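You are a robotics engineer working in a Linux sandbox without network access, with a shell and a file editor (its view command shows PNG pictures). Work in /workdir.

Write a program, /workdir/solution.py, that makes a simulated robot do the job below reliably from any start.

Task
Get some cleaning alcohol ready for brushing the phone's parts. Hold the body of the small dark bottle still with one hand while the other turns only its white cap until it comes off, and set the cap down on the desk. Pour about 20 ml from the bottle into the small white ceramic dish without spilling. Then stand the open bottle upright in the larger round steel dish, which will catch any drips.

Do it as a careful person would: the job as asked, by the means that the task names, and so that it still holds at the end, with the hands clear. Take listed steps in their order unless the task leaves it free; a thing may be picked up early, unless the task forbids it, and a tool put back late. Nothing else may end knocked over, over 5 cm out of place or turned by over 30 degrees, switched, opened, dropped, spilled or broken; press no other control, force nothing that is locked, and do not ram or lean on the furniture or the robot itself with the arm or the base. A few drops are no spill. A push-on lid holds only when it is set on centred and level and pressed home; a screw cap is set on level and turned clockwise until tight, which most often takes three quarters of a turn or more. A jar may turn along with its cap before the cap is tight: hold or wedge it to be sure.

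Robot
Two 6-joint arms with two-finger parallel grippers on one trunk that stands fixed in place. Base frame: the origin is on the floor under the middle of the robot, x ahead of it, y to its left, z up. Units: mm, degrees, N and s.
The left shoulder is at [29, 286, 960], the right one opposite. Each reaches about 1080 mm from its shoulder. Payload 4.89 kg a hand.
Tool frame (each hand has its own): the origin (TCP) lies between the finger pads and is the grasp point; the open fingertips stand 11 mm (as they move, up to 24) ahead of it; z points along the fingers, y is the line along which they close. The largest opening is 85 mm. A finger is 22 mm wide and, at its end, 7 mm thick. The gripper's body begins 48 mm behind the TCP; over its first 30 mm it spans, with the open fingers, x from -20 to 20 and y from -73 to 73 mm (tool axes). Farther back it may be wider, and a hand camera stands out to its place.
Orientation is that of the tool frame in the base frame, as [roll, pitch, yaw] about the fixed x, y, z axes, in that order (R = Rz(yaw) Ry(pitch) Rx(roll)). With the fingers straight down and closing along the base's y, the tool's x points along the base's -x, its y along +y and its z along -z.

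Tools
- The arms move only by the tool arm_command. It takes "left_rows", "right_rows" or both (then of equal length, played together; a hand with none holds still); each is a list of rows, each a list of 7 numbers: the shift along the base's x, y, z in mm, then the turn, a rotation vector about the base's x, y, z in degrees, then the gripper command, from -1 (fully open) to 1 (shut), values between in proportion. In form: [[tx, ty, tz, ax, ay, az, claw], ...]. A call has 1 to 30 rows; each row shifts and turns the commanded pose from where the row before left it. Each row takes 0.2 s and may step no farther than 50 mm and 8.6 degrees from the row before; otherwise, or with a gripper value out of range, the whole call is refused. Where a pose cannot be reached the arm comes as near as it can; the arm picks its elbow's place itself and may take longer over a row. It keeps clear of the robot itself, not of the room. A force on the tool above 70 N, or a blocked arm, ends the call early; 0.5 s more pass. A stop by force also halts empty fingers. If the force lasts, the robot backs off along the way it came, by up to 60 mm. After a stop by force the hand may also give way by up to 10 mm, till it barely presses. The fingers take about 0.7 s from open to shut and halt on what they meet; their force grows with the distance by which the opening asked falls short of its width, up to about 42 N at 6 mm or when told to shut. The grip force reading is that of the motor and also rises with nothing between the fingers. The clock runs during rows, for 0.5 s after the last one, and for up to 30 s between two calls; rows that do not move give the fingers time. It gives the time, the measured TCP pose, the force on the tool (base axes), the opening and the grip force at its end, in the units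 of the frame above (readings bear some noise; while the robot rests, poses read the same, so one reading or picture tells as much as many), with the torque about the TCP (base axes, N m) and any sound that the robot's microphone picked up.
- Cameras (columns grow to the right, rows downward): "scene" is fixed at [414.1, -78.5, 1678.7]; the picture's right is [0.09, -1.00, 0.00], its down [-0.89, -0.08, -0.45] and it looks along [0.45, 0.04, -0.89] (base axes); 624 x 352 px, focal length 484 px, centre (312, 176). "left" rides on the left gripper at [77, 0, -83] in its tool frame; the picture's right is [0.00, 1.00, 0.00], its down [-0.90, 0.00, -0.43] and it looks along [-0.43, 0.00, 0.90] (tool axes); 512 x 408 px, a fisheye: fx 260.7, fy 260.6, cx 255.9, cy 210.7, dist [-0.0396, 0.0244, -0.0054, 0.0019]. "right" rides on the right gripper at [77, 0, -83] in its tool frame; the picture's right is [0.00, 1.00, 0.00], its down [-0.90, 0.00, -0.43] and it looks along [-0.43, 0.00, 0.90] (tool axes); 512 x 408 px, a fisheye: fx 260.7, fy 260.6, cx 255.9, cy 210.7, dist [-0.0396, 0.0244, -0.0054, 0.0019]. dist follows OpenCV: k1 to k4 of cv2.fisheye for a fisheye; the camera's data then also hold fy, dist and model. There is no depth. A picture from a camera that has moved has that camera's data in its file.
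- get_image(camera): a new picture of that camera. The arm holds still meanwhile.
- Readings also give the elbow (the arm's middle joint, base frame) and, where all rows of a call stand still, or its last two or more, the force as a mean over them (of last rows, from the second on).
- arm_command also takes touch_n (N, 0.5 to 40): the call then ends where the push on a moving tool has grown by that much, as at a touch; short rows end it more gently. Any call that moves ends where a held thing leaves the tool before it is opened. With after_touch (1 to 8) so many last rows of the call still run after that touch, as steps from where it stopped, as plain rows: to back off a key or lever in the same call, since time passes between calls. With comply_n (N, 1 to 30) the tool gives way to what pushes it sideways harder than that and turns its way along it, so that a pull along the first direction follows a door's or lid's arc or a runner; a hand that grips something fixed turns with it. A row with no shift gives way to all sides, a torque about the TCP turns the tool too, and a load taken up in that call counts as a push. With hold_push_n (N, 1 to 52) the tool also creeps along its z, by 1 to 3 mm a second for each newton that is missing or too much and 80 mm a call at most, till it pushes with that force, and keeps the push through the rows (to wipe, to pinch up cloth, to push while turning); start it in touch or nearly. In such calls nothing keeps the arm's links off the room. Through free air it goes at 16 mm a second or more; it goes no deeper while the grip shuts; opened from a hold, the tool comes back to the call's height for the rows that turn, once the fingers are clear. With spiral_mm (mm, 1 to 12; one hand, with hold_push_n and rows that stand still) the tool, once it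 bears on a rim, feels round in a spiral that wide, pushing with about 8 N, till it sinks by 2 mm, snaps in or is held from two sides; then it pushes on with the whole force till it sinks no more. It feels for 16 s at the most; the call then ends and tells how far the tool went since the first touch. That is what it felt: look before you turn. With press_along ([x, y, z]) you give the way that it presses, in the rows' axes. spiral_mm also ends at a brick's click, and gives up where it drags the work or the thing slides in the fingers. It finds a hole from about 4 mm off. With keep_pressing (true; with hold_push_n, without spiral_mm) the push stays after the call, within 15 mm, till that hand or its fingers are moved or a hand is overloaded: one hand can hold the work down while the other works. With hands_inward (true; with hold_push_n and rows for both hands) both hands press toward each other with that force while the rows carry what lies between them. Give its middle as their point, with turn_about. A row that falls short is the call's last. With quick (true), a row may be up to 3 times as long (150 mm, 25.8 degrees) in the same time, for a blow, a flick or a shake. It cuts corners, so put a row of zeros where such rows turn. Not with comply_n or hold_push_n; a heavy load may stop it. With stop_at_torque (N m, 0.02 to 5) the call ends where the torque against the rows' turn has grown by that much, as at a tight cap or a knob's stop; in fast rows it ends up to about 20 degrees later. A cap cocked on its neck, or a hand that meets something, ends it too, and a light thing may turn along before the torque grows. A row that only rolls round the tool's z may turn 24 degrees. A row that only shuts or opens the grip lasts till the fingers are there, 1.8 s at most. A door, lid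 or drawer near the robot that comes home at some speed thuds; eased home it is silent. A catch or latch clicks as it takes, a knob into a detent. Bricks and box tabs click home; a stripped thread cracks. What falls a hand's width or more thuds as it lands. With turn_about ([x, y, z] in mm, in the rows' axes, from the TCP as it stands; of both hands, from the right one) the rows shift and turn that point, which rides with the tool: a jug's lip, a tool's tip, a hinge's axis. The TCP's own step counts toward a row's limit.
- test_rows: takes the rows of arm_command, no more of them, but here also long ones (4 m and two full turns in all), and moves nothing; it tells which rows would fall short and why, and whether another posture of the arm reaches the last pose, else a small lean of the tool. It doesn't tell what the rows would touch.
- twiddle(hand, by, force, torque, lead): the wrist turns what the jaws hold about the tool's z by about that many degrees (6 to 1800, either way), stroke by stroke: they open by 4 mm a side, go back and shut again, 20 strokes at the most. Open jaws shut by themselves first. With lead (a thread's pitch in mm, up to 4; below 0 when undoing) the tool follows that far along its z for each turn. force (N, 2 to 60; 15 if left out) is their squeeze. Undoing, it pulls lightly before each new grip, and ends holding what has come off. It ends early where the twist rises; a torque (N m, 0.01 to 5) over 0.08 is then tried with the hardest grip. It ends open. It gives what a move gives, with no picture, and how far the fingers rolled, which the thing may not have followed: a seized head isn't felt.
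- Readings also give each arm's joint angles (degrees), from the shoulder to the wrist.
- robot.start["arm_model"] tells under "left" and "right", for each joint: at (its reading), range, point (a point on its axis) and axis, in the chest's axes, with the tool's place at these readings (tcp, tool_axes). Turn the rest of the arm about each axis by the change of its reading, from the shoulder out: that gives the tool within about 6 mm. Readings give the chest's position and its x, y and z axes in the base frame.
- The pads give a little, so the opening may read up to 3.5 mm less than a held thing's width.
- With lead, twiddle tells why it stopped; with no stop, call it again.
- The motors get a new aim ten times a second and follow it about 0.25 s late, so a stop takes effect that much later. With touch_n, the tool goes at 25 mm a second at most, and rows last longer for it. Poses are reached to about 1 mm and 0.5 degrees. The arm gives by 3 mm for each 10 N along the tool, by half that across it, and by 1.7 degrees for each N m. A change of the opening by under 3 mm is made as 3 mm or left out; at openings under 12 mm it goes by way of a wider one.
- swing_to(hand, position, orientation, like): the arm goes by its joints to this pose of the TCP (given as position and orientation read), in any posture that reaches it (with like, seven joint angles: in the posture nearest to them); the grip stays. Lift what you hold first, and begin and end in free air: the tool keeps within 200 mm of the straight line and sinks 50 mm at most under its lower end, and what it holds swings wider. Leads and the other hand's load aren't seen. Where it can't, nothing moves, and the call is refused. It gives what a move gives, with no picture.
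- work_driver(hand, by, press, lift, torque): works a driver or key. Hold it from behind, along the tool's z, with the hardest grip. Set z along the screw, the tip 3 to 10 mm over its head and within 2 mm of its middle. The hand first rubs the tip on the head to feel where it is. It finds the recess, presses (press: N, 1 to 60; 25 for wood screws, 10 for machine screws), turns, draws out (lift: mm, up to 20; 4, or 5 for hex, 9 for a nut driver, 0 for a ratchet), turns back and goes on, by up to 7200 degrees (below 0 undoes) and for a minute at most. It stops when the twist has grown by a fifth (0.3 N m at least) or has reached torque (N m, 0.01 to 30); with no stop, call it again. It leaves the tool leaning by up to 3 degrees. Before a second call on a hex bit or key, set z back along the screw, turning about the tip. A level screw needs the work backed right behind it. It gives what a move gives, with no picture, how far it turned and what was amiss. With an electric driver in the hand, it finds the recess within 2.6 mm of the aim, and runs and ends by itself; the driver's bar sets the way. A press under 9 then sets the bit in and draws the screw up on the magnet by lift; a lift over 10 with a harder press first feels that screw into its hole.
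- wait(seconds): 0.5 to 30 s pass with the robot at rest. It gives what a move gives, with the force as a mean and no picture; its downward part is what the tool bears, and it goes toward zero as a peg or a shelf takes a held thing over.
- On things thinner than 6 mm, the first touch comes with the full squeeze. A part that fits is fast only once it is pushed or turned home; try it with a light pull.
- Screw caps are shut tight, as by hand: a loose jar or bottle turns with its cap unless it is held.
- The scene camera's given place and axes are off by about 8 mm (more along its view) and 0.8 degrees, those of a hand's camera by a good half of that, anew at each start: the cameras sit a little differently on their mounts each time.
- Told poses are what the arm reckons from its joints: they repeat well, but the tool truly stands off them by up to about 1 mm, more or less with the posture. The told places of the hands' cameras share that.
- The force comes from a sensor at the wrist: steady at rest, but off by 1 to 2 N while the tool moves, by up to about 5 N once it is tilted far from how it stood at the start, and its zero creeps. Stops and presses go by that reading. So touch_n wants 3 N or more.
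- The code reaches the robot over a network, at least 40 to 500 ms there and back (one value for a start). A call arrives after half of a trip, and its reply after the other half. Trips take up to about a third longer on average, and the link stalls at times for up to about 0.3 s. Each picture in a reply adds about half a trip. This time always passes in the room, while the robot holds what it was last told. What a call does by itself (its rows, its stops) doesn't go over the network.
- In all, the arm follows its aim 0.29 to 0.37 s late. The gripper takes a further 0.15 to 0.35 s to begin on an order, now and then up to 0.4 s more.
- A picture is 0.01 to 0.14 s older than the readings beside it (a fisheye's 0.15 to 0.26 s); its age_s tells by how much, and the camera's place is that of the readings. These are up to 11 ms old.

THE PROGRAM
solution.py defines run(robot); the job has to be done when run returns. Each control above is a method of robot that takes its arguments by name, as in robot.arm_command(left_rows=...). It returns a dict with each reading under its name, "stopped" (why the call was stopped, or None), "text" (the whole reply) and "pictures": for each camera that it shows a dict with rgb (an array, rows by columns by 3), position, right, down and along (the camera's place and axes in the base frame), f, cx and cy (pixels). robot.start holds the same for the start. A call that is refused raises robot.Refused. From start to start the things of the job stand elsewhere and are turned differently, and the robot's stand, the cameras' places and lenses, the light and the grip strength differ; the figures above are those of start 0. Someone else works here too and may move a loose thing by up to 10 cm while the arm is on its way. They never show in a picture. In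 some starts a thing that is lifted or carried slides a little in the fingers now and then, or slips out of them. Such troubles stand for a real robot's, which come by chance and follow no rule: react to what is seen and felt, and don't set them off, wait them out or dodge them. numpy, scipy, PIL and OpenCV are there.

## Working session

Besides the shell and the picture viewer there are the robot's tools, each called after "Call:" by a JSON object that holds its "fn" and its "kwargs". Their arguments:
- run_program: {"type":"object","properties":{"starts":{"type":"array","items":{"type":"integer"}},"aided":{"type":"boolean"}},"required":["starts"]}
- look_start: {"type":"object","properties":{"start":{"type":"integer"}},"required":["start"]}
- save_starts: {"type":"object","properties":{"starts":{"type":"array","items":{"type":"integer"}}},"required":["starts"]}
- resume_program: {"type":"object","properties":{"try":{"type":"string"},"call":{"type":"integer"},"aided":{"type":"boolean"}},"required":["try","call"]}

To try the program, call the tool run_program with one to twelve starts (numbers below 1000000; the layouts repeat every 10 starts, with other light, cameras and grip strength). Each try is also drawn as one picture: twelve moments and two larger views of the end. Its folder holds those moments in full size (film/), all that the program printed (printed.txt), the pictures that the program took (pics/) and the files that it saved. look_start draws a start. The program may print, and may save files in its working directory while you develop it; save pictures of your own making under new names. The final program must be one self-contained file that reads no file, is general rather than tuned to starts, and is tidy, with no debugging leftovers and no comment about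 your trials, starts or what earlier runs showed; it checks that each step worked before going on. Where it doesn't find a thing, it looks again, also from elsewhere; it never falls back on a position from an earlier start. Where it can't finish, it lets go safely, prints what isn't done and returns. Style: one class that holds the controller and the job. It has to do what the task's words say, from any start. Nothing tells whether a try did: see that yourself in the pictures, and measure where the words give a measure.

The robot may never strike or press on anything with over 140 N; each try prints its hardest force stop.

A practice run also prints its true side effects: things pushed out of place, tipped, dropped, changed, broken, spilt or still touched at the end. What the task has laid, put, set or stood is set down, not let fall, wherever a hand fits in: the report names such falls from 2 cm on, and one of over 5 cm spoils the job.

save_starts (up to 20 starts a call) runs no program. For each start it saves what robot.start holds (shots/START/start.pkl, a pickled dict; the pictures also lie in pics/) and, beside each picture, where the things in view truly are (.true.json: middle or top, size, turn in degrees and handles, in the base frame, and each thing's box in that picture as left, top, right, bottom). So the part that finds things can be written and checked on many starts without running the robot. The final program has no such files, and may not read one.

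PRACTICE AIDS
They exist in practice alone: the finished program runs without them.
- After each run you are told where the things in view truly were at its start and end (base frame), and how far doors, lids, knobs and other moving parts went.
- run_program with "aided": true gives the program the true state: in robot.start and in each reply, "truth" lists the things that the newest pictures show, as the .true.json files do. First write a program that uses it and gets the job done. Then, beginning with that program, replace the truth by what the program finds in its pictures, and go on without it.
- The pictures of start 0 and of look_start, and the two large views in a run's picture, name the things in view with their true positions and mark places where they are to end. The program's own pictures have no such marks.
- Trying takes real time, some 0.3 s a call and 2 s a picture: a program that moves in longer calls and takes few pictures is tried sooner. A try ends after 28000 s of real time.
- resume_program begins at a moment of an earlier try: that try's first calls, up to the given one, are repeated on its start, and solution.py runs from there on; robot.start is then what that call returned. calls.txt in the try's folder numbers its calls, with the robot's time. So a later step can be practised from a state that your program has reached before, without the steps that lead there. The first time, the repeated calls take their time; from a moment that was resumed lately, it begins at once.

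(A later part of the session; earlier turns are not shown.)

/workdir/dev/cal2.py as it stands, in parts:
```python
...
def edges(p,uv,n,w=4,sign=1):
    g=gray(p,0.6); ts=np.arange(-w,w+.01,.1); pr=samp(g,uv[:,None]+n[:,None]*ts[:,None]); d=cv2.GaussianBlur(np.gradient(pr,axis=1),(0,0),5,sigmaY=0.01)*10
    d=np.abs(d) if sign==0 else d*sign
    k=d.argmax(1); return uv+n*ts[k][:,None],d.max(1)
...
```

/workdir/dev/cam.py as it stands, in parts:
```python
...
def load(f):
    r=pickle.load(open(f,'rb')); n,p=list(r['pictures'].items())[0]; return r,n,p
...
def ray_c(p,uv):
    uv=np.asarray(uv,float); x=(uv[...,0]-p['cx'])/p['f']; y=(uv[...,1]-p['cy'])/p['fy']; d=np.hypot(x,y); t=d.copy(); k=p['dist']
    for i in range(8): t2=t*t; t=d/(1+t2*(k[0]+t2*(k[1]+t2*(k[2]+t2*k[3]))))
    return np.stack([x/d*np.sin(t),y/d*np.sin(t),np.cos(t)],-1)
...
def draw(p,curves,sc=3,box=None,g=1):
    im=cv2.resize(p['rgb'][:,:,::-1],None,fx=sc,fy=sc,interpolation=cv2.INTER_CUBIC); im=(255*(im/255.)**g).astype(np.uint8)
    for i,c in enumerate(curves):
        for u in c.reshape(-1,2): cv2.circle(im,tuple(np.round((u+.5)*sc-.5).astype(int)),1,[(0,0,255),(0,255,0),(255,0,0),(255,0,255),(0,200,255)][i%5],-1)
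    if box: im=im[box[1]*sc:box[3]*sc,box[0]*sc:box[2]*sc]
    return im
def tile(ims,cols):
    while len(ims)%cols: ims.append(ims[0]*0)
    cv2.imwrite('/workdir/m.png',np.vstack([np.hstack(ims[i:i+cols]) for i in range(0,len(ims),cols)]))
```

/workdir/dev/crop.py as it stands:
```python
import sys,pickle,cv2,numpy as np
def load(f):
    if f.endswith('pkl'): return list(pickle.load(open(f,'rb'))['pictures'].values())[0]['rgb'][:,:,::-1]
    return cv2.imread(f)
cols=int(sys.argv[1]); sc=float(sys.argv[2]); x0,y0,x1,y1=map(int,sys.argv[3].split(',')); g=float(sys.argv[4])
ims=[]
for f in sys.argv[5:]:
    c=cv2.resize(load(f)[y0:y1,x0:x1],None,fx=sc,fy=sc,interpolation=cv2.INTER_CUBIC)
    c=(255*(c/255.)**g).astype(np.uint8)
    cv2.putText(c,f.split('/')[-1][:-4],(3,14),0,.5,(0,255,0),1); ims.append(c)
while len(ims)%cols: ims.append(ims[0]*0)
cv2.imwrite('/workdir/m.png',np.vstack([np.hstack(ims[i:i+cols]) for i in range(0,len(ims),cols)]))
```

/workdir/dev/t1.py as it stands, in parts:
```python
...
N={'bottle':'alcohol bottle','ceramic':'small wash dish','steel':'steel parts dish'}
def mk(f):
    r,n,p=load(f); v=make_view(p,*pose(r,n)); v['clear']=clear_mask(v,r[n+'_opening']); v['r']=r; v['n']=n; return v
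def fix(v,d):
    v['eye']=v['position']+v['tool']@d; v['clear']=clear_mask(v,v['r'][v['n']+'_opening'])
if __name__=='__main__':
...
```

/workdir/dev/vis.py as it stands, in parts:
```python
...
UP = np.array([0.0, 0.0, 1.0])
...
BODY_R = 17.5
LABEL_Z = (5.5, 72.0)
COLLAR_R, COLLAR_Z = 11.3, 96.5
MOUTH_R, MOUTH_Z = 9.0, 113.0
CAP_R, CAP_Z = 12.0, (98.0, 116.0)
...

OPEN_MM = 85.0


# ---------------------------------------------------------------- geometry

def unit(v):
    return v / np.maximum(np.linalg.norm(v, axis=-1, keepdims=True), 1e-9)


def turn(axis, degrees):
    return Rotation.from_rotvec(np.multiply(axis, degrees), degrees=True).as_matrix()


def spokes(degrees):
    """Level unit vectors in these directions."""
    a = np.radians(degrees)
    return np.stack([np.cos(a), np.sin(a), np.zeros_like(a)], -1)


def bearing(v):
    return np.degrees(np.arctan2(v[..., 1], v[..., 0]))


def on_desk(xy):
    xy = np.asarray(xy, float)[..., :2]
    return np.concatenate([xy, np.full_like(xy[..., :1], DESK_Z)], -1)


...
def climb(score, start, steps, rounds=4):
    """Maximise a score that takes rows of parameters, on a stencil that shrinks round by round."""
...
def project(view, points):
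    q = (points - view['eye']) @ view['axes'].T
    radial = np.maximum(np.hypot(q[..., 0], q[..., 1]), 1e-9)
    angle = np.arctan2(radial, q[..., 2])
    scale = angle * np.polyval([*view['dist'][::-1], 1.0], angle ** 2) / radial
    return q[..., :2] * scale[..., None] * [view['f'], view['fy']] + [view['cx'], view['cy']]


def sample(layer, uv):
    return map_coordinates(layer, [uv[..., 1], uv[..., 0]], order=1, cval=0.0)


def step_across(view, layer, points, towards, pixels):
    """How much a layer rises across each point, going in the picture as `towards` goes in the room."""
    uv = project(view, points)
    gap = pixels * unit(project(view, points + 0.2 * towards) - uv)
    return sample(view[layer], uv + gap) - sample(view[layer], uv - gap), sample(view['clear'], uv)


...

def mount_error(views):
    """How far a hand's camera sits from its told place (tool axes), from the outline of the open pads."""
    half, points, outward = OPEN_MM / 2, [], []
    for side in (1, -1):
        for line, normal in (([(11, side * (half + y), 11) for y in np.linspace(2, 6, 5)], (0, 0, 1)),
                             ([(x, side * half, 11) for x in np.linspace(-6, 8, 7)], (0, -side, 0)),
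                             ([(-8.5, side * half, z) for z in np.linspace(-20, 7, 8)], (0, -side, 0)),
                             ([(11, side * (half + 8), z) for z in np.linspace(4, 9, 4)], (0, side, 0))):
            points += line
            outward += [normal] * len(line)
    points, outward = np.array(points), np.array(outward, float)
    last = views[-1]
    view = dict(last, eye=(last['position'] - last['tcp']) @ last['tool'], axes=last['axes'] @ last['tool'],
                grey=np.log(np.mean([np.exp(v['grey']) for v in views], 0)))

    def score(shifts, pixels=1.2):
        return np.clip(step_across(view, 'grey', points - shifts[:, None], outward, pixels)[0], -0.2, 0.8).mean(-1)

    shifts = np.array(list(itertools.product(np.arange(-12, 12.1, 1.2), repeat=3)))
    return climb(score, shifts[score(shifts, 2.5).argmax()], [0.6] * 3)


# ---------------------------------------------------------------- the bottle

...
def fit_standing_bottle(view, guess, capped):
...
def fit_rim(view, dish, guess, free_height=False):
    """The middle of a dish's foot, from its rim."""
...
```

Call:
{"fn": "run_program", "kwargs": {"starts": [21,25,26], "aided": true}}

```text
start 21: the program ran to its end; ended at 48 s after 32 calls; force stops 0; side effects: none; picture: runs/007_start21/film.png
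truly, at the start (base frame, mm): alcohol bottle middle [860.0, -130.0, 806.0], turned 110.0 degrees; small wash dish middle [839.0, -331.0, 765.0], turned -82.0 degrees; steel parts dish middle [879.0, 324.0, 771.0], turned -174.0 degrees; bottle cap middle [860.0, -130.0, 857.0], turned 110.0 degrees
truly, at the end (base frame, mm): alcohol bottle middle [860.0, -130.0, 806.0], turned 110.0 degrees; small wash dish middle [839.0, -331.0, 765.0], turned -82.0 degrees; steel parts dish middle [879.0, 324.0, 771.0], turned -174.0 degrees; bottle cap middle [860.0, -130.0, 857.0], turned 110.0 degrees; new phone battery middle [900.0, -600.0, 753.0], turned -78.0 degrees
truly, parts that move: curved tweezers leg turns from 0 (shut) to 6 (open) degrees: -0 at the start, -0 to -0 on the way, -0 at the end; charger switch slides from 0 (shut) to 14 (open) mm: 0 at the start, 0 to 0 on the way, 0 at the end; screwdriver swivel turns from 0 (shut) to 360 (open) degrees: 0 at the start, 0 to 0 on the way, 0 at the end
sw t 4.3 right [600.2, -300.0, 979.6] [180.0, -55.1, 0.1] F [-1.3, -0.5, -0.4] T [0.09, -0.17, 0.04] o 85.2 0.1 q [-2.4, 6.3, 0.0, 111.5, -7.2, -87.9, -1.5] None
sw t 28.5 left [600.2, 299.5, 980.0] [179.8, -55.0, -0.2] F [0.2, 2.4, -1.1] T [-0.16, -0.07, -0.32] o 85.2 0.0 q [-2.6, 6.3, 0.0, 111.4, -7.4, -87.5, -1.6] None

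start 25: the program ran to its end; ended at 53 s after 32 calls; force stops 0; side effects: none; picture: runs/007_start25/film.png
truly, at the start (base frame, mm): alcohol bottle middle [820.0, 22.0, 806.0], turned -78.0 degrees; small wash dish middle [751.0, -277.0, 765.0], turned 71.0 degrees; steel parts dish middle [776.0, 228.0, 771.0], turned 84.0 degrees; bottle cap middle [820.0, 22.0, 857.0], turned -78.0 degrees; opened phone middle [912.0, -157.0, 753.0], turned -82.0 degrees
truly, at the end (base frame, mm): alcohol bottle middle [820.0, 22.0, 806.0], turned -78.0 degrees; small wash dish middle [751.0, -277.0, 765.0], turned 71.0 degrees; steel parts dish middle [776.0, 228.0, 771.0], turned 84.0 degrees; curved tweezers middle [921.0, -380.0, 758.0], turned 138.0 degrees; curved tweezers leg middle [930.0, -379.0, 756.0], turned to -0.0 degrees (shut 0.0, open 6.0); metal spudger middle [931.0, -330.0, 754.0], turned -158.0 degrees; customer phone middle [810.0, 660.0, 754.0], turned -78.0 degrees; charger switch middle [925.0, -549.0, 770.0], slid to 0.0 (shut 0.0, open 14.0); blue double brush middle [938.0, -303.0, 759.0], turned -63.0 degrees; new phone battery middle [800.0, -700.0, 753.0], turned -78.0 degrees
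truly, parts that move: curved tweezers leg turns from 0 (shut) to 6 (open) degrees: -0 at the start, -0 to -0 on the way, -0 at the end; straight tweezers leg turns from 0 (shut) to 8 (open) degrees: -0 at the start, -0 to -0 on the way, -0 at the end; screwdriver swivel turns from 0 (shut) to 360 (open) degrees: 0 at the start, 0 to 0 on the way, 0 at the end; charger switch slides from 0 (shut) to 14 (open) mm: 0 at the start, 0 to 0 on the way, 0 at the end
sw t 4.4 right [599.6, -300.0, 979.9] [179.9, -54.9, 0.2] F [-4.2, -2.3, -0.6] T [0.25, -0.33, 0.27] o 85.2 0.0 q [-2.5, 6.3, 0.0, 111.3, -7.6, -87.9, -1.6] None
sw t 30.7 left [600.3, 300.3, 980.1] [-179.7, -55.0, -0.3] F [-1.5, 1.1, 1.5] T [-0.05, 0.01, -0.21] o 85.2 0.0 q [-2.4, 6.3, 0.0, 111.3, -7.5, -88.0, -1.6] None

start 26: the program ran to its end; ended at 60 s after 32 calls; force stops 0; side effects: none; picture: runs/007_start26/film.png
truly, at the start (base frame, mm): alcohol bottle middle [826.0, -62.0, 806.0], turned -102.0 degrees; small wash dish middle [796.0, -291.0, 765.0], turned -112.0 degrees; steel parts dish middle [774.0, 224.0, 771.0], turned 7.0 degrees; bottle cap middle [826.0, -62.0, 857.0], turned -102.0 degrees
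truly, at the end (base frame, mm): alcohol bottle middle [826.0, -62.0, 806.0], turned -102.0 degrees; small wash dish middle [796.0, -291.0, 765.0], turned -112.0 degrees; steel parts dish middle [774.0, 224.0, 771.0], turned 7.0 degrees; new phone battery middle [800.0, -650.0, 753.0], turned -78.0 degrees; charger switch middle [925.0, -499.0, 770.0], slid to 0.0 (shut 0.0, open 14.0); curved tweezers middle [921.0, -330.0, 758.0], turned 138.0 degrees; curved tweezers leg middle [930.0, -329.0, 756.0], turned to -0.0 degrees (shut 0.0, open 6.0); metal spudger middle [931.0, -280.0, 754.0], turned -158.0 degrees; bottle cap middle [826.0, -62.0, 857.0], turned -102.0 degrees; blue double brush middle [938.0, -253.0, 759.0], turned -63.0 degrees; customer phone middle [810.0, 710.0, 754.0], turned -78.0 degrees
truly, parts that move: curved tweezers leg turns from 0 (shut) to 6 (open) degrees: -0 at the start, -0 to -0 on the way, -0 at the end; charger switch slides from 0 (shut) to 14 (open) mm: 0 at the start, 0 to 0 on the way, 0 at the end; straight tweezers leg turns from 0 (shut) to 8 (open) degrees: -0 at the start, -0 to -0 on the way, -0 at the end; screwdriver swivel turns from 0 (shut) to 360 (open) degrees: 0 at the start, 0 to 0 on the way, 0 at the end
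sw t 4.5 right [599.7, -300.1, 980.5] [-179.9, -55.1, -0.1] F [0.0, 0.9, 1.9] T [-0.06, 0.22, -0.16] o 85.1 0.1 q [-2.4, 6.2, 0.0, 111.4, -7.4, -88.0, -1.4] None
sw t 34.8 left [600.3, 299.6, 979.7] [180.0, -55.0, 0.0] F [1.7, 0.6, 1.9] T [-0.03, 0.34, -0.08] o 85.1 0.0 q [-2.4, 6.4, 0.0, 111.3, -7.4, -88.0, -1.3] None
```

```bash
cd /workdir/dev; cat > he.py <<'E'
from t1 import *
from cam import ray_c
from scipy.optimize import least_squares
np.set_printoptions(precision=2,suppress=True,linewidth=170)
def rect(v,x,g):
    w=dict(v); w['eye']=v['position']+v['tool']@x[:3]; Q=v['tool']@Rotation.from_rotvec(x[3:],degrees=True).as_matrix()@v['tool'].T; w['axes']=v['axes']@Q.T
    return w
def handeye(V,x=np.zeros(6)):
    g=on_desk(np.stack(np.meshgrid(np.arange(780,1250,.8),np.arange(-600,450,.8),indexing='ij'),-1))
    sift=cv2.SIFT_create(2500); F=[]
    for v in V:
        w=rect(v,x,g); uv=project(w,g).astype(np.float32)
        im=cv2.remap(cv2.cvtColor(v['rgb'],cv2.COLOR_RGB2GRAY),uv[...,0],uv[...,1],cv2.INTER_CUBIC); m=(sample(v['clear'],uv)>.9)&(np.linalg.norm(g-w['eye'],axis=-1)<520)
        k,d=sift.detectAndCompute(im,cv2.erode(m.astype(np.uint8),np.ones((15,15)))); P=on_desk(np.array([[780+p.pt[1]*.8,-600+p.pt[0]*.8] for p in k]).reshape(-1,2))
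        F.append((P,d,ray_c(v,project(w,P))@v['axes']@v['tool']))
    M=[]
    for i,j in itertools.combinations(range(len(V)),2):
        if F[i][1] is None or F[j][1] is None or len(F[j][1])<2: continue
        for m in cv2.BFMatcher(crossCheck=True).match(F[i][1],F[j][1]):
            if np.linalg.norm(F[i][0][m.queryIdx]-F[j][0][m.trainIdx])<25 and m.distance<250: M.append((i,j,F[i][2][m.queryIdx],F[j][2][m.trainIdx]))
    I,J,A,B=map(np.array,zip(*M)); T=np.array([v['tool'] for v in V]); C=np.array([v['position'] for v in V])
    def res(x):
        Q=Rotation.from_rotvec(x[3:],degrees=True).as_matrix(); a=np.einsum('nij,nj->ni',T[I],A@Q.T); b=np.einsum('nij,nj->ni',T[J],B@Q.T)
        c=C+T@x[:3]; n=unit(np.cross(a,b)); ta=(750-c[I,2])/a[:,2]; tb=(750-c[J,2])/b[:,2]
        return ((c[I]-c[J])*n).sum(1)/(ta+tb)*2*260
    r=least_squares(res,x,loss='cauchy',f_scale=.5); return r.x,len(M),np.median(np.abs(r.fun))
if __name__=='__main__':
  out={}
  for s in (21,25,26):
    for h in('right','left'):
        V=[mk(f) for f in sorted(glob.glob(f'../runs/007_start{s}/p*_{h}_c.pkl'))]
        x,n,e=handeye(V); x,n,e=handeye(V,x); out[s,h]=x; print(s,h,x,n,e,mount_error(V[5:6]),mount_error(V[3:4]))
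  pickle.dump(out,open('he.pkl','wb'))
E
python3 he.py
```

```text
21 right [-5.29  4.86  9.4  -0.04  0.47  0.17] 2582 0.2841614067051683 (array([-3.38,  3.6 , 12.6 ]), 0.44977959990501404) (array([-3.23,  3.97, 12.52]), 0.3703714907169342)
21 left [-3.83  6.07 -7.25  0.12  0.82  0.74] 1882 0.3697652604303 (array([ 3.52,  1.95, -6.9 ]), 0.35174116492271423) (array([-0.75,  4.95, -1.65]), 0.38922154903411865)
25 right [-3.15  2.82 -9.14 -0.12 -0.79 -0.04] 3044 0.35247639932228897 (array([-1.8 ,  2.7 , -9.15]), 0.6493552923202515) (array([-2.03,  2.17, -8.33]), 0.6516463160514832)
25 left [ 0.6   0.51  6.33 -0.43  0.04  0.07] 1996 0.4380475693411243 (array([3.82, 1.05, 6.45]), 0.5048834681510925) (array([4.2 , 1.42, 6.52]), 0.48855268955230713)
26 right [-2.05 -1.74  5.01 -0.49  0.21 -0.75] 3240 0.2902466296756574 (array([ 0.6 , -0.75,  7.2 ]), 0.6098359227180481) (array([ 0.37, -0.23,  6.82]), 0.4695667326450348)
26 left [-1.96  0.47  4.52 -1.03  0.03 -0.08] 1711 0.32617925143719806 (array([1.2 , 1.42, 4.42]), 0.4022248089313507) (array([0.22, 1.87, 4.87]), 0.5874549746513367)
```

```bash
cd /workdir/dev; cat > he2.py <<'E'
from he import *
out=pickle.load(open('he.pkl','rb'))
def local(v,x):
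    w=rect(v,x,None); return dict(w,eye=(w['eye']-v['tcp'])@v['tool'],axes=w['axes']@v['tool'])
def pads(m):
    half,T,Wt,Wb,Z,L,t0,Z2=m; P=[];Nn=[];K=[]
    for s in(1,-1):
        for k,(line,n) in enumerate((([(Wt,s*(half+y),Z) for y in np.linspace(2,T-1,5)],(0,0,1)),
            ([(x,s*half,Z2) for x in np.linspace(-Wb+4,Wt-3,7)],(0,-s,0)),
            ([(-Wb,s*half,z) for z in np.linspace(-20,6,8)],(0,-s,0)),
            ([(Wt,s*(half+T),z) for z in np.linspace(Z-7,Z-2,4)],(0,s,0)),
            ([(Wt,s*(half+t0),z) for z in np.linspace(Z-L+3,Z-3,10)],(0,s,0)),
            ([(Wt,s*(half+T),z) for z in np.linspace(Z-L+3,Z-14,7)],(0,-s,0)),
            ([(Wt,s*(half+y),Z-L) for y in np.linspace(2,T-1,5)],(0,0,1)))):
            P+=line; Nn+=[n]*len(line); K+=[k]*len(line)
    return np.array(P,float),np.array(Nn,float),np.array(K)
if __name__=='__main__':
  W={}
  for (s,h),x in out.items():
    V=[mk(f) for f in sorted(glob.glob(f'../runs/007_start{s}/p*_{h}_c.pkl'))]
    W[s,h]=local(V[5],x)
  ims=[]
  m=[42.5,7,11,11,11,37.5,1.3,11]
  for k in [(21,'right'),(25,'right'),(26,'left')]:
    w=W[k]; uv=project(w,pads(m)[0]); ims+=[cv2.resize(draw(w,[uv],6,b,.6),None,fx=.7,fy=.7,interpolation=cv2.INTER_AREA) for b in((85,225,205,365),(320,225,440,365))]
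  tile([ims[0],ims[2],ims[4],ims[1],ims[3],ims[5]],3)
E
python3 he2.py
```

```text
(no output)
```

View /workdir/m.png

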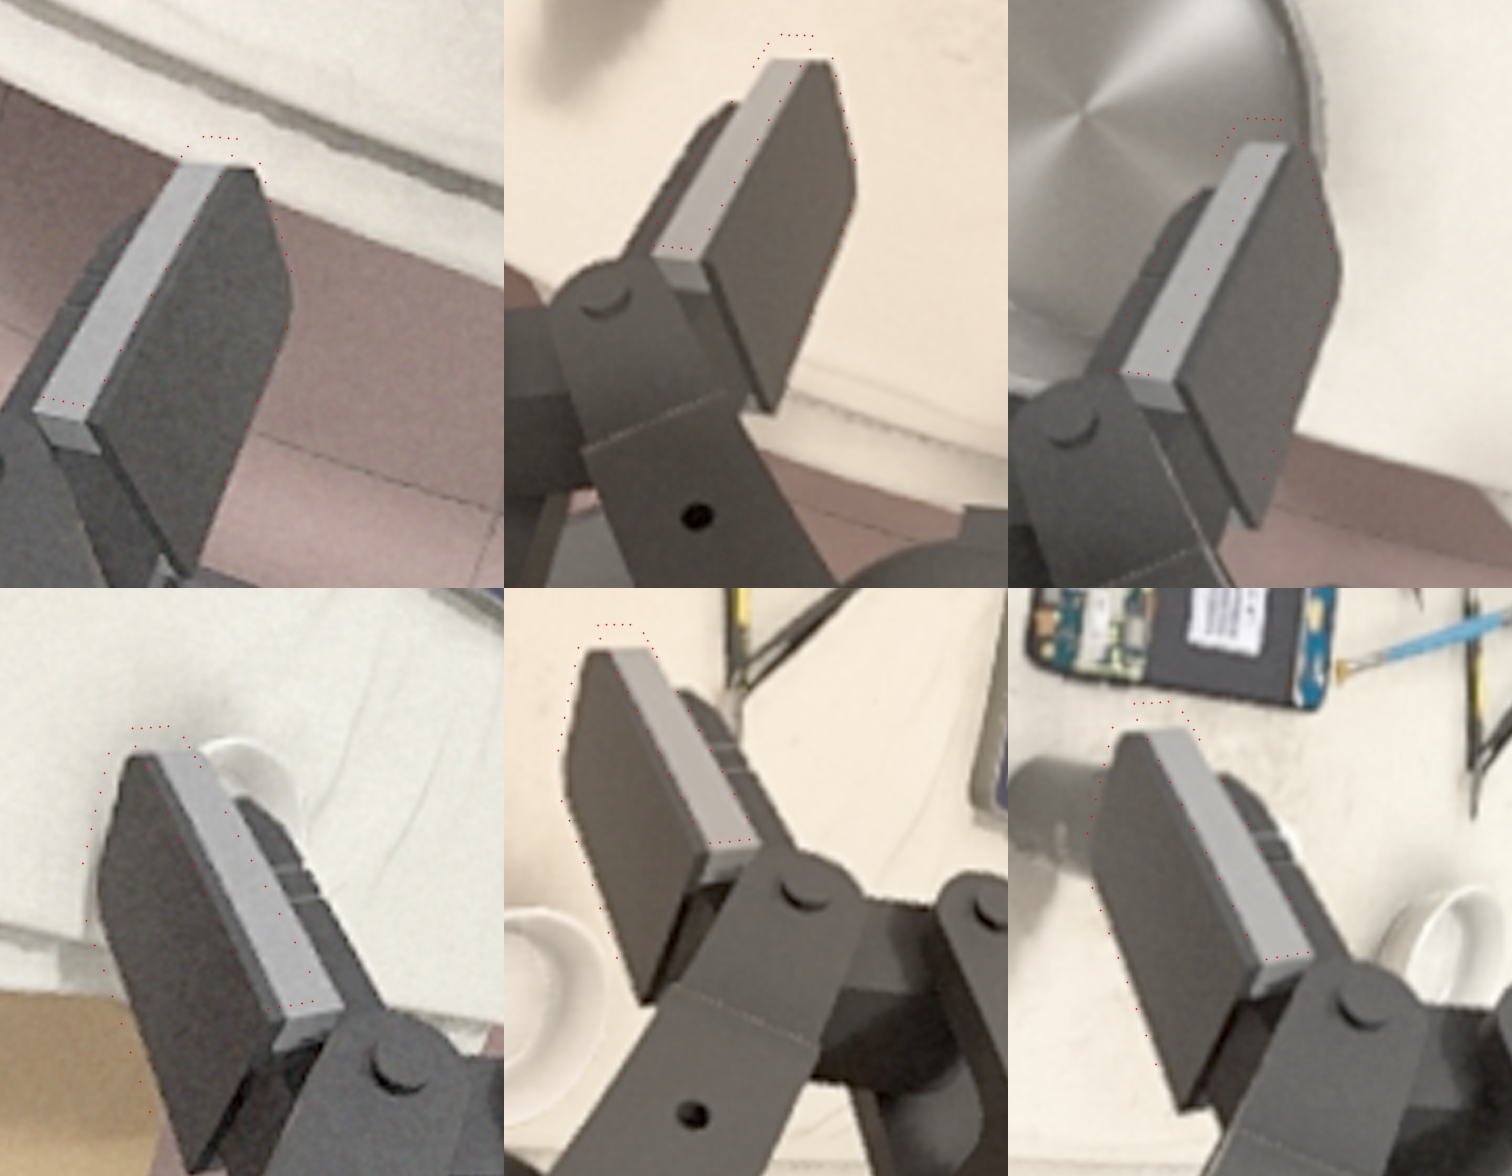

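```bash
cd /workdir/dev; cat > he3.py <<'E'
from he2 import *
from cal2 import edges
data=[]
m0=np.array([43,7,11,11,8.5,36.5,1.6,10.])
for (s,h),x in out.items():
    V=[mk(f) for f in sorted(glob.glob(f'../runs/007_start{s}/p*_{h}_c.pkl'))]
    w=local(V[5],x); w['rgb']=np.mean([v['rgb'] for v in V],0); data.append(w)
def pj(w,P,d): return project(dict(w,eye=w['eye']+d[:3],axes=w['axes']@Rotation.from_rotvec(d[3:],degrees=True).as_matrix().T),P)
x=np.r_[m0,np.zeros(6*len(data))]
for it in range(4):
    E=[]
    for i,w in enumerate(data):
        P,Nn,K=pads(x[:8]); d=x[8+6*i:14+6*i]; a=pj(w,P,d); tn=np.gradient(P,axis=0)
        Td=np.array([[0,1,0],[1,0,0],[0,0,1],[0,0,1],[0,0,1],[0,0,1],[0,1,0]])[K]
        tt=pj(w,P+.1*Td,d)-a; nn=unit(tt[:,::-1]*[1,-1]); nn*=np.sign(((pj(w,P+.1*Nn,d)-a)*nn).sum(1))[:,None]
        e,ww=edges(w,a,nn,4 if it<2 else 2); E.append((e,nn,ww))
    def res(x):
        o=[]
        for i,(w,(e,nn,ww)) in enumerate(zip(data,E)):
            d=x[8+6*i:14+6*i]; o+=[((pj(w,pads(x[:8])[0],d)-e)*nn).sum(1)*(ww>3),d[:3]*.5,d[3:]*4]
        return np.concatenate(o+[[(x[2]-x[3])*5]])
    x=least_squares(res,x,loss='soft_l1',f_scale=.4).x
    r=res(x)[:-1].reshape(6,-1)[:,:-6]
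    print(x[:8],np.median(np.abs(r)))
print(x[8:].reshape(-1,6)); 
for k in range(7): print(k,r[:,K==k].mean(0)[:(K==k).sum()//2],np.array([e[2][K==k].mean() for e in E]))
E
python3 he3.py
```

```text
[42.653  6.022 11.293 11.293  5.564 33.677  0.991  9.886] 0.10676485569887864
[42.4    6.606 10.818 10.818  6.21  33.992  1.54   9.35 ] 0.09278959838137547
[42.412  6.638 10.788 10.788  6.299 33.99   1.577  9.447] 0.09561711952803917
[42.401  6.676 10.759 10.759  6.339 34.004  1.608  9.422] 0.10037429693850768
[[-1.255 -0.795  1.032 -0.125  0.003  0.189]
 [-0.227 -0.759  3.536  0.213 -0.034 -0.199]
 [ 0.065 -0.514 -0.315 -0.09   0.049  0.077]
 [ 0.327  0.107 -1.233  0.062 -0.035 -0.035]
 [-0.119 -0.913  0.303 -0.072 -0.022  0.095]
 [ 1.007 -0.993 -1.723  0.055  0.035 -0.111]]
0 [ 0.35  -0.016 -0.099 -0.116 -0.182] [15.355 13.916 29.855 19.31  17.774 13.796]
1 [-0.05  -0.015 -0.098 -0.08  -0.013 -0.079  0.272] [58.823 45.727 53.846 62.371 51.846 47.201]
2 [-0.034 -0.034 -0.051 -0.019  0.014 -0.019 -0.12   0.096] [37.048 26.892 59.752 49.418 57.253 50.573]
3 [-0.23   0.204  0.187  0.153] [ 8.646  4.608 22.507 13.139 15.712  6.984]
4 [ 0.038  0.005  0.006 -0.01   0.007 -0.026 -0.008  0.009 -0.007 -0.023] [38.392 33.613 34.924 37.047 32.658 35.736]
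5 [0.049 0.015 0.115 0.081 0.064 0.13  0.164] [41.46  36.166 38.348 39.672 35.617 38.212]
6 [-0.027  0.006  0.073  0.09   0.04 ] [49.887 40.899 41.539 42.559 37.366 39.21 ]
```

```bash
cd /workdir/dev; python3 - <<'E'
s=open('vis.py').read()
a=s.index('def mount_error'); b=s.index('# ---------------------------------------------------------------- the bottle')
s=s[:a]+'''def mount_error(views):
    """How far a hand's camera sits from its told place (tool axes) and how it is rolled, from the open pads."""
    points, lighter = [], []
    for start, end, normal, count in PAD_EDGES:
        for mirror in ((1, 1, 1), (1, -1, 1)):
            points += list(np.linspace(start, end, count) * mirror)
            lighter += [np.multiply(normal, mirror)] * count
    last = views[-1]
    view = dict(last, eye=np.zeros(3), axes=last['axes'] @ last['tool'], grey=np.mean([v['grey'] for v in views], 0))
    points = np.array(points) - (last['position'] - last['tcp']) @ last['tool']

    def score(errors, pixels=1.2):
        seen = points - errors[:, None, :3]
        seen = seen - np.cross(view['axes'][2], seen) * np.radians(errors[:, 3, None, None])
        return np.tanh(step_across(view, 'grey', seen, np.array(lighter), pixels)[0] / 0.6).mean(-1)

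    span = np.arange(-16, 16.1, 1.25)
    rough = np.array(list(itertools.product(span, span, span, [0.0])))
    return climb(score, rough[score(rough, 2.0).argmax()], [0.6, 0.6, 0.6, 0.4])


'''+s[b:]
s=s.replace("OPEN_MM = 85.0\n","""OPEN_MM = 85.0
# Edges of an open finger pad (tool axes): from, to, the way to the lighter side, and the number of samples.
PAD_EDGES = (((-7, 42.4, 9.4), (7, 42.4, 9.4), (0, -1, 0), 6),
             ((-10.8, 42.4, -20), (-10.8, 42.4, 5), (0, -1, 0), 7),
             ((10.8, 44, -25), (10.8, 44, 3), (0, 1, 0), 9),
             ((10.8, 49.1, -25), (10.8, 49.1, -8), (0, -1, 0), 6),
             ((10.8, 45, -27.7), (10.8, 48, -27.7), (0, 0, 1), 5))
""")
open('vis.py','w').write(s)
t=open('t1.py').read()
t=t.replace("v['eye']=v['position']+v['tool']@d;","v['eye']=v['position']+v['tool']@d[:3]; v['axes']=np.array([v['right'],v['down'],v['along']])@turn(v['along'],d[3] if len(d)>3 else 0).T;")
open('t1.py','w').write(t)
E
cat > t3.py <<'E'
from t1 import *
np.set_printoptions(precision=1)
E={}
for s in range(20,30):
    V=[mk(f) for f in sorted(glob.glob(f'../runs/006_start{s}/p0[2-5]_right*'))]
    T={k:on_desk(V[1]['r']['alltruth'][n]['centre']) for k,n in N.items()}
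    t=time.time(); ds=[mount_error(V[:k]) for k in range(1,len(V)+1)]
    print(s,*[f'{d} {q:.2f}' for d,q in ds],round(time.time()-t,1))
    for v in V: fix(v,ds[1][0])
    for k in N:
        for i,v in enumerate(V):
            p2,q2=fit_standing_bottle(v,T[k],True) if k=='bottle' else fit_rim(v,k,T[k])
            if q2>.42: E.setdefault((k,i),[]).append((p2-T[k])[:2])
for k in sorted(E): print(k,len(E[k]),np.mean(E[k],0),np.std(E[k],0))
E
python3 t3.py
```

```text
20 [-1.6 -4.1  3.2  0.2] 0.77 [-1.4 -4.1  3.8  0.4] 0.68 [-1.2 -4.1  3.4  0.3] 0.75 [-1.2 -3.8  3.6  0.4] 0.79 1.4
21 [-5.8  4.  11.3  0.4] 0.84 [-5.7  4.2 10.8  0.5] 0.74 [-5.4  3.9 10.6  0.3] 0.81 [-5.3  4.1 11.   0.4] 0.84 1.4
22 [ 0.5  2.3 -4.5 -0.1] 0.73 [ 0.2  2.9 -4.6 -0.2] 0.65 [ 0.3  2.5 -4.5 -0.2] 0.69 [ 0.   2.5 -4.3 -0.1] 0.72 1.4
23 [ 1.9  1.2 -3.7  0.4] 0.72 [ 2.   0.8 -3.   0.6] 0.62 [ 1.8  0.9 -3.   0.3] 0.70 [ 1.9  1.  -2.9  0.4] 0.75 1.5
24 [ 0.   1.5 -2.7 -0.1] 0.71 [ 0.3  1.  -1.9  0.1] 0.68 [ 1.1  1.1 -2.3  0.1] 0.72 [ 0.8  1.3 -2.6  0.1] 0.74 1.4
25 [-4.5  2.3 -9.1  0.1] 0.75 [-4.4  2.5 -9.3  0.2] 0.71 [-4.   2.7 -9.1  0.2] 0.78 [-4.3  2.8 -8.9  0.1] 0.80 1.4
26 [-2.1 -0.3  5.1  0.2] 0.79 [-1.6 -0.5  5.2  0.4] 0.72 [-1.6 -0.5  5.1  0.1] 0.78 [-1.6 -0.4  5.2  0.1] 0.80 1.4
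27 [ 2.6 -1.1 -6.1  0. ] 0.77 [ 3.2 -1.2 -5.7  0.3] 0.72 0.6
28 [-0.8  4.8  2.1 -0.2] 0.71 [-1.1  5.5  2.5 -0.1] 0.62 [-1.   5.7  2.1  0. ] 0.65 [-1.2  5.5  2.4 -0.1] 0.68 1.4
29 [-7.8  2.7  2.   0.3] 0.72 [-7.6  2.4  2.6  0.5] 0.65 [-7.2  2.2  2.4  0.4] 0.71 [-7.5  2.2  2.4  0.3] 0.75 1.5
('bottle', 0) 10 [ 0.9 -0.2] [3.5 4.8]
('bottle', 1) 10 [-0.4  1.1] [2.5 1.8]
('bottle', 2) 9 [-0.5  0.4] [1.9 1.2]
('bottle', 3) 9 [-0.5  0.1] [1.1 0.7]
('ceramic', 0) 9 [-1.2  0.3] [2.6 1.7]
('ceramic', 1) 9 [-1.7  3.5] [3.3 2.4]
('ceramic', 2) 4 [-2.   2.5] [0.8 1.1]
('ceramic', 3) 2 [-2.4  3.1] [0.9 0.8]
('steel', 0) 10 [2.2 2. ] [3.7 5.9]
('steel', 1) 10 [-0.3  1.6] [2.  2.5]
('steel', 2) 9 [0.6 2.7] [2.2 3.2]
('steel', 3) 8 [-1.4  2.6] [1.  3.4]
```

```bash
cd /workdir/dev; python3 - <<'E'
s=open('vis.py').read()
s=s.replace('''    """How far a hand's camera sits from its told place (tool axes) and how it is rolled, from the open pads."""''','''    """How far a hand's camera sits from its told place (tool axes), from the edges of the open pads."""''')
s=s.replace('''        seen = points - errors[:, None, :3]
        seen = seen - np.cross(view['axes'][2], seen) * np.radians(errors[:, 3, None, None])
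        return np.tanh(step_across(view, 'grey', seen, np.array(lighter), pixels)[0] / 0.6).mean(-1)

    span = np.arange(-16, 16.1, 1.25)
    rough = np.array(list(itertools.product(span, span, span, [0.0])))
    return climb(score, rough[score(rough, 2.0).argmax()], [0.6, 0.6, 0.6, 0.4])''','''        rise, _ = step_across(view, 'grey', points - errors[:, None], np.array(lighter), pixels)
        return np.tanh(rise / 0.6).mean(-1)

    rough = np.array(list(itertools.product(np.arange(-16, 16.1, 1.25), repeat=3)))
    return climb(score, rough[score(rough, 2.0).argmax()], [0.6] * 3)''')
open('vis.py','w').write(s)
E
python3 t3.py | tail -12
cat > t5.py <<'E'
from t1 import *
def model(v,foot,top,capped):
    to=v['eye']-foot; fr=unit(to-(to@top)*top); ac=np.cross(top,fr); a=np.radians(np.arange(0,360,8))[:,None]; ring=fr*np.cos(a)+ac*np.sin(a)
    C=[(BODY_R,LABEL_Z[0]),(BODY_R,LABEL_Z[1]),(COLLAR_R,COLLAR_Z)]+([(CAP_R,CAP_Z[0]),(CAP_R,CAP_Z[1])] if capped else [(MOUTH_R,MOUTH_Z)])
    return [project(v,foot+r*ring+z*top) for r,z in C]
if __name__=='__main__':
  ims=[]
  for s in (20,21,25,29):
    V=[mk(f) for f in sorted(glob.glob(f'../runs/006_start{s}/p0[2-6]_right*'))]
    d=mount_error(V[:4])[0]; v=V[-1]; fix(v,d); T=on_desk(v['r']['alltruth']['alcohol bottle']['centre'])
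    ims.append(draw(v,model(v,T,UP,True),3,(190,130,320,408),.7))
  tile(ims,4)
E
python3 t5.py; cp ../m.png ../m1.png; python3 crop.py 4 3 190,130,320,408 .7 ../runs/004_start5/p01*.pkl ../runs/004_start5/p06*.pkl ../runs/004_start5/p07*.pkl ../runs/005_start5/p25*.pkl
```

```text
('bottle', 0) 10 [-0.8 -0.1] [3.7 5.3]
('bottle', 1) 10 [-0.1  1.7] [2.5 1.9]
('bottle', 2) 9 [-0.6  0.5] [1.9 1.2]
('bottle', 3) 9 [-0.6  0.3] [1.1 0.8]
('ceramic', 0) 9 [-1.2  0.8] [2.5 2. ]
('ceramic', 1) 9 [0.  3.4] [3.4 2.2]
('ceramic', 2) 3 [-1.4  2.6] [1.7 0.8]
('ceramic', 3) 2 [-1.8  2.7] [2.1 0.2]
('steel', 0) 10 [-0.4  0.9] [3.8 6.1]
('steel', 1) 10 [-1.2  1.8] [2.2 2.6]
('steel', 2) 9 [-1.1  1.1] [2.3 3.9]
('steel', 3) 8 [-1.5  1.9] [2.  3.1]
```

View /workdir/m1.png

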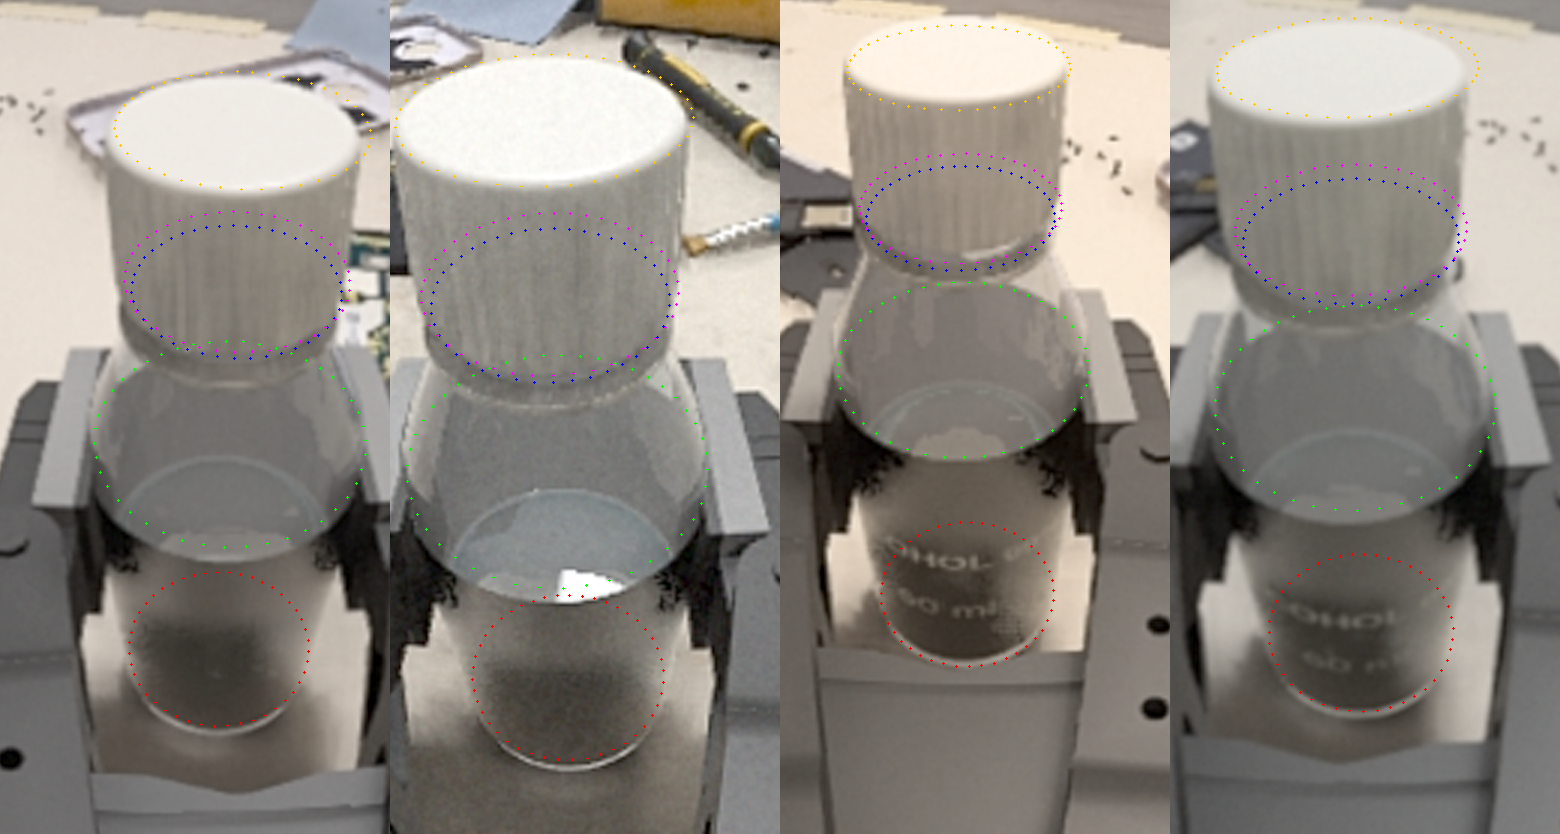

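View /workdir/m.png

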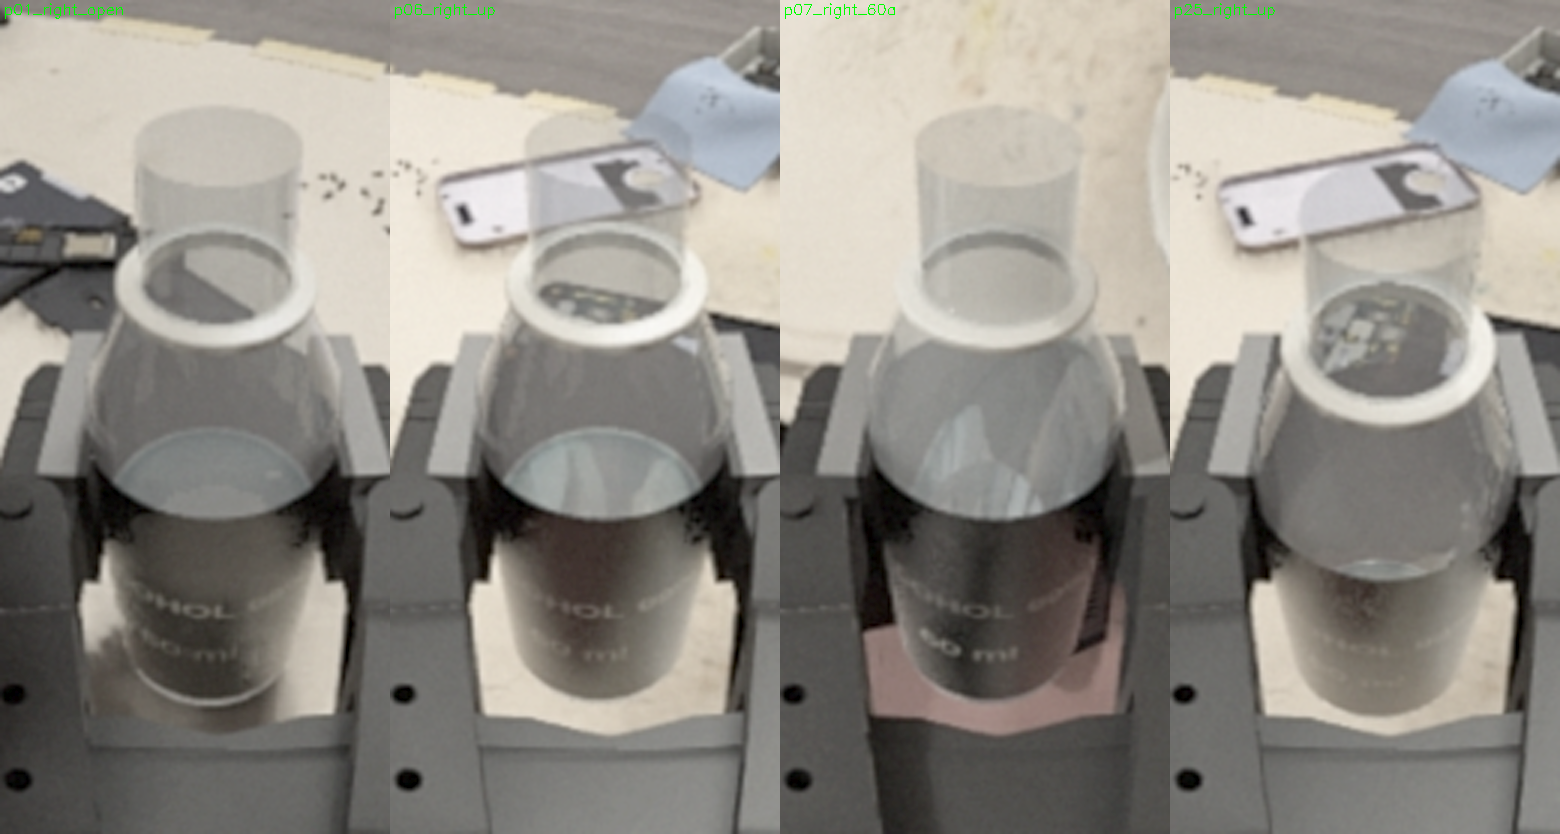

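```bash
cd /workdir/dev; cat > t6.py <<'E'
from t1 import *
# best (r,z) for the near arcs, given true poses
VV=[]
for s in range(20,30):
    if s==27: continue
    V=[mk(f) for f in sorted(glob.glob(f'../runs/006_start{s}/p0[2-6]_right*'))]
    d=mount_error(V[:4])[0]
    for v in V[3:]:
        fix(v,d); v['T']=on_desk(v['r']['alltruth']['alcohol bottle']['centre']); VV.append(v)
        if v is V[-1]: y=v['tool'][:,1]; v['T']=v['T']+y*((v['tcp']-v['T'])@y)
for name,r,zs,span,sg in (('labbot',17.5,(-3,10),50,-1),('labtop',17.5,(64,78),55,1),('captop',12,(110,120),60,1),('capbot',12,(90,102),50,1),('labfar',17.5,(64,78),None,1),('capfar',12,(110,122),None,0)):
  for k in (0,1):
    o=[]
    for v in VV[k::2]:
        b=bearing(v['eye']-v['T']); ring=spokes(b+(np.linspace(-span,span,15) if span else np.r_[np.linspace(110,140,6),-np.linspace(110,140,6)] if sg else np.linspace(130,230,12))); z=np.arange(*zs,.1)
        g=step_across(v,'grey',v['T']+r*ring+z[:,None,None]*UP,UP,1.0)[0]; g=(g*sg if sg else np.abs(g)).mean(1); o.append((z[g.argmax()],g.max()))
    o=np.array(o); print(name,k,o[:,0],np.round(np.median(o,0),2).tolist())
E
python3 t6.py
```

```text
labbot 0 [4.9 3.1 4.1 6.3 4.  8.8 3.6 4.4 7.2] [4.4, 0.46]
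labbot 1 [4.1 2.  5.1 7.7 3.2 9.4 2.9 3.6 6.4] [4.1, 0.41]
labtop 0 [69.5 69.2 68.3 69.8 68.8 71.4 69.1 68.9 70.3] [69.2, 0.32]
labtop 1 [68.  68.4 68.6 69.6 67.6 71.  68.2 68.4 69. ] [68.4, 0.46]
captop 0 [115.6 115.8 114.4 115.6 114.9 116.7 115.6 115.1 115.9] [115.6, 0.31]
captop 1 [115.4 115.9 115.5 115.9 115.1 116.7 115.8 115.5 115.3] [115.5, 0.23]
capbot 0 [96.4 96.2 95.3 90.  95.8 97.7 96.4 95.9 97.1] [96.2, 0.21]
capbot 1 [97.5 98.2 96.8 97.9 96.8 98.4 92.6 97.1 96.9] [97.1, 0.11]
labfar 0 [71.2 70.5 69.7 71.  69.9 72.6 70.6 69.9 75.1] [70.6, 0.21]
labfar 1 [70.9 70.6 70.8 71.6 70.2 72.6 70.7 70.6 71. ] [70.8, 0.15]
capfar 0 [115.9 115.8 121.6 115.6 114.8 117.3 115.8 121.9 116.5] [115.9, 0.39]
capfar 1 [115.4 115.7 119.3 115.8 118.5 117.3 115.8 115.6 118.6] [115.8, 0.2]
```

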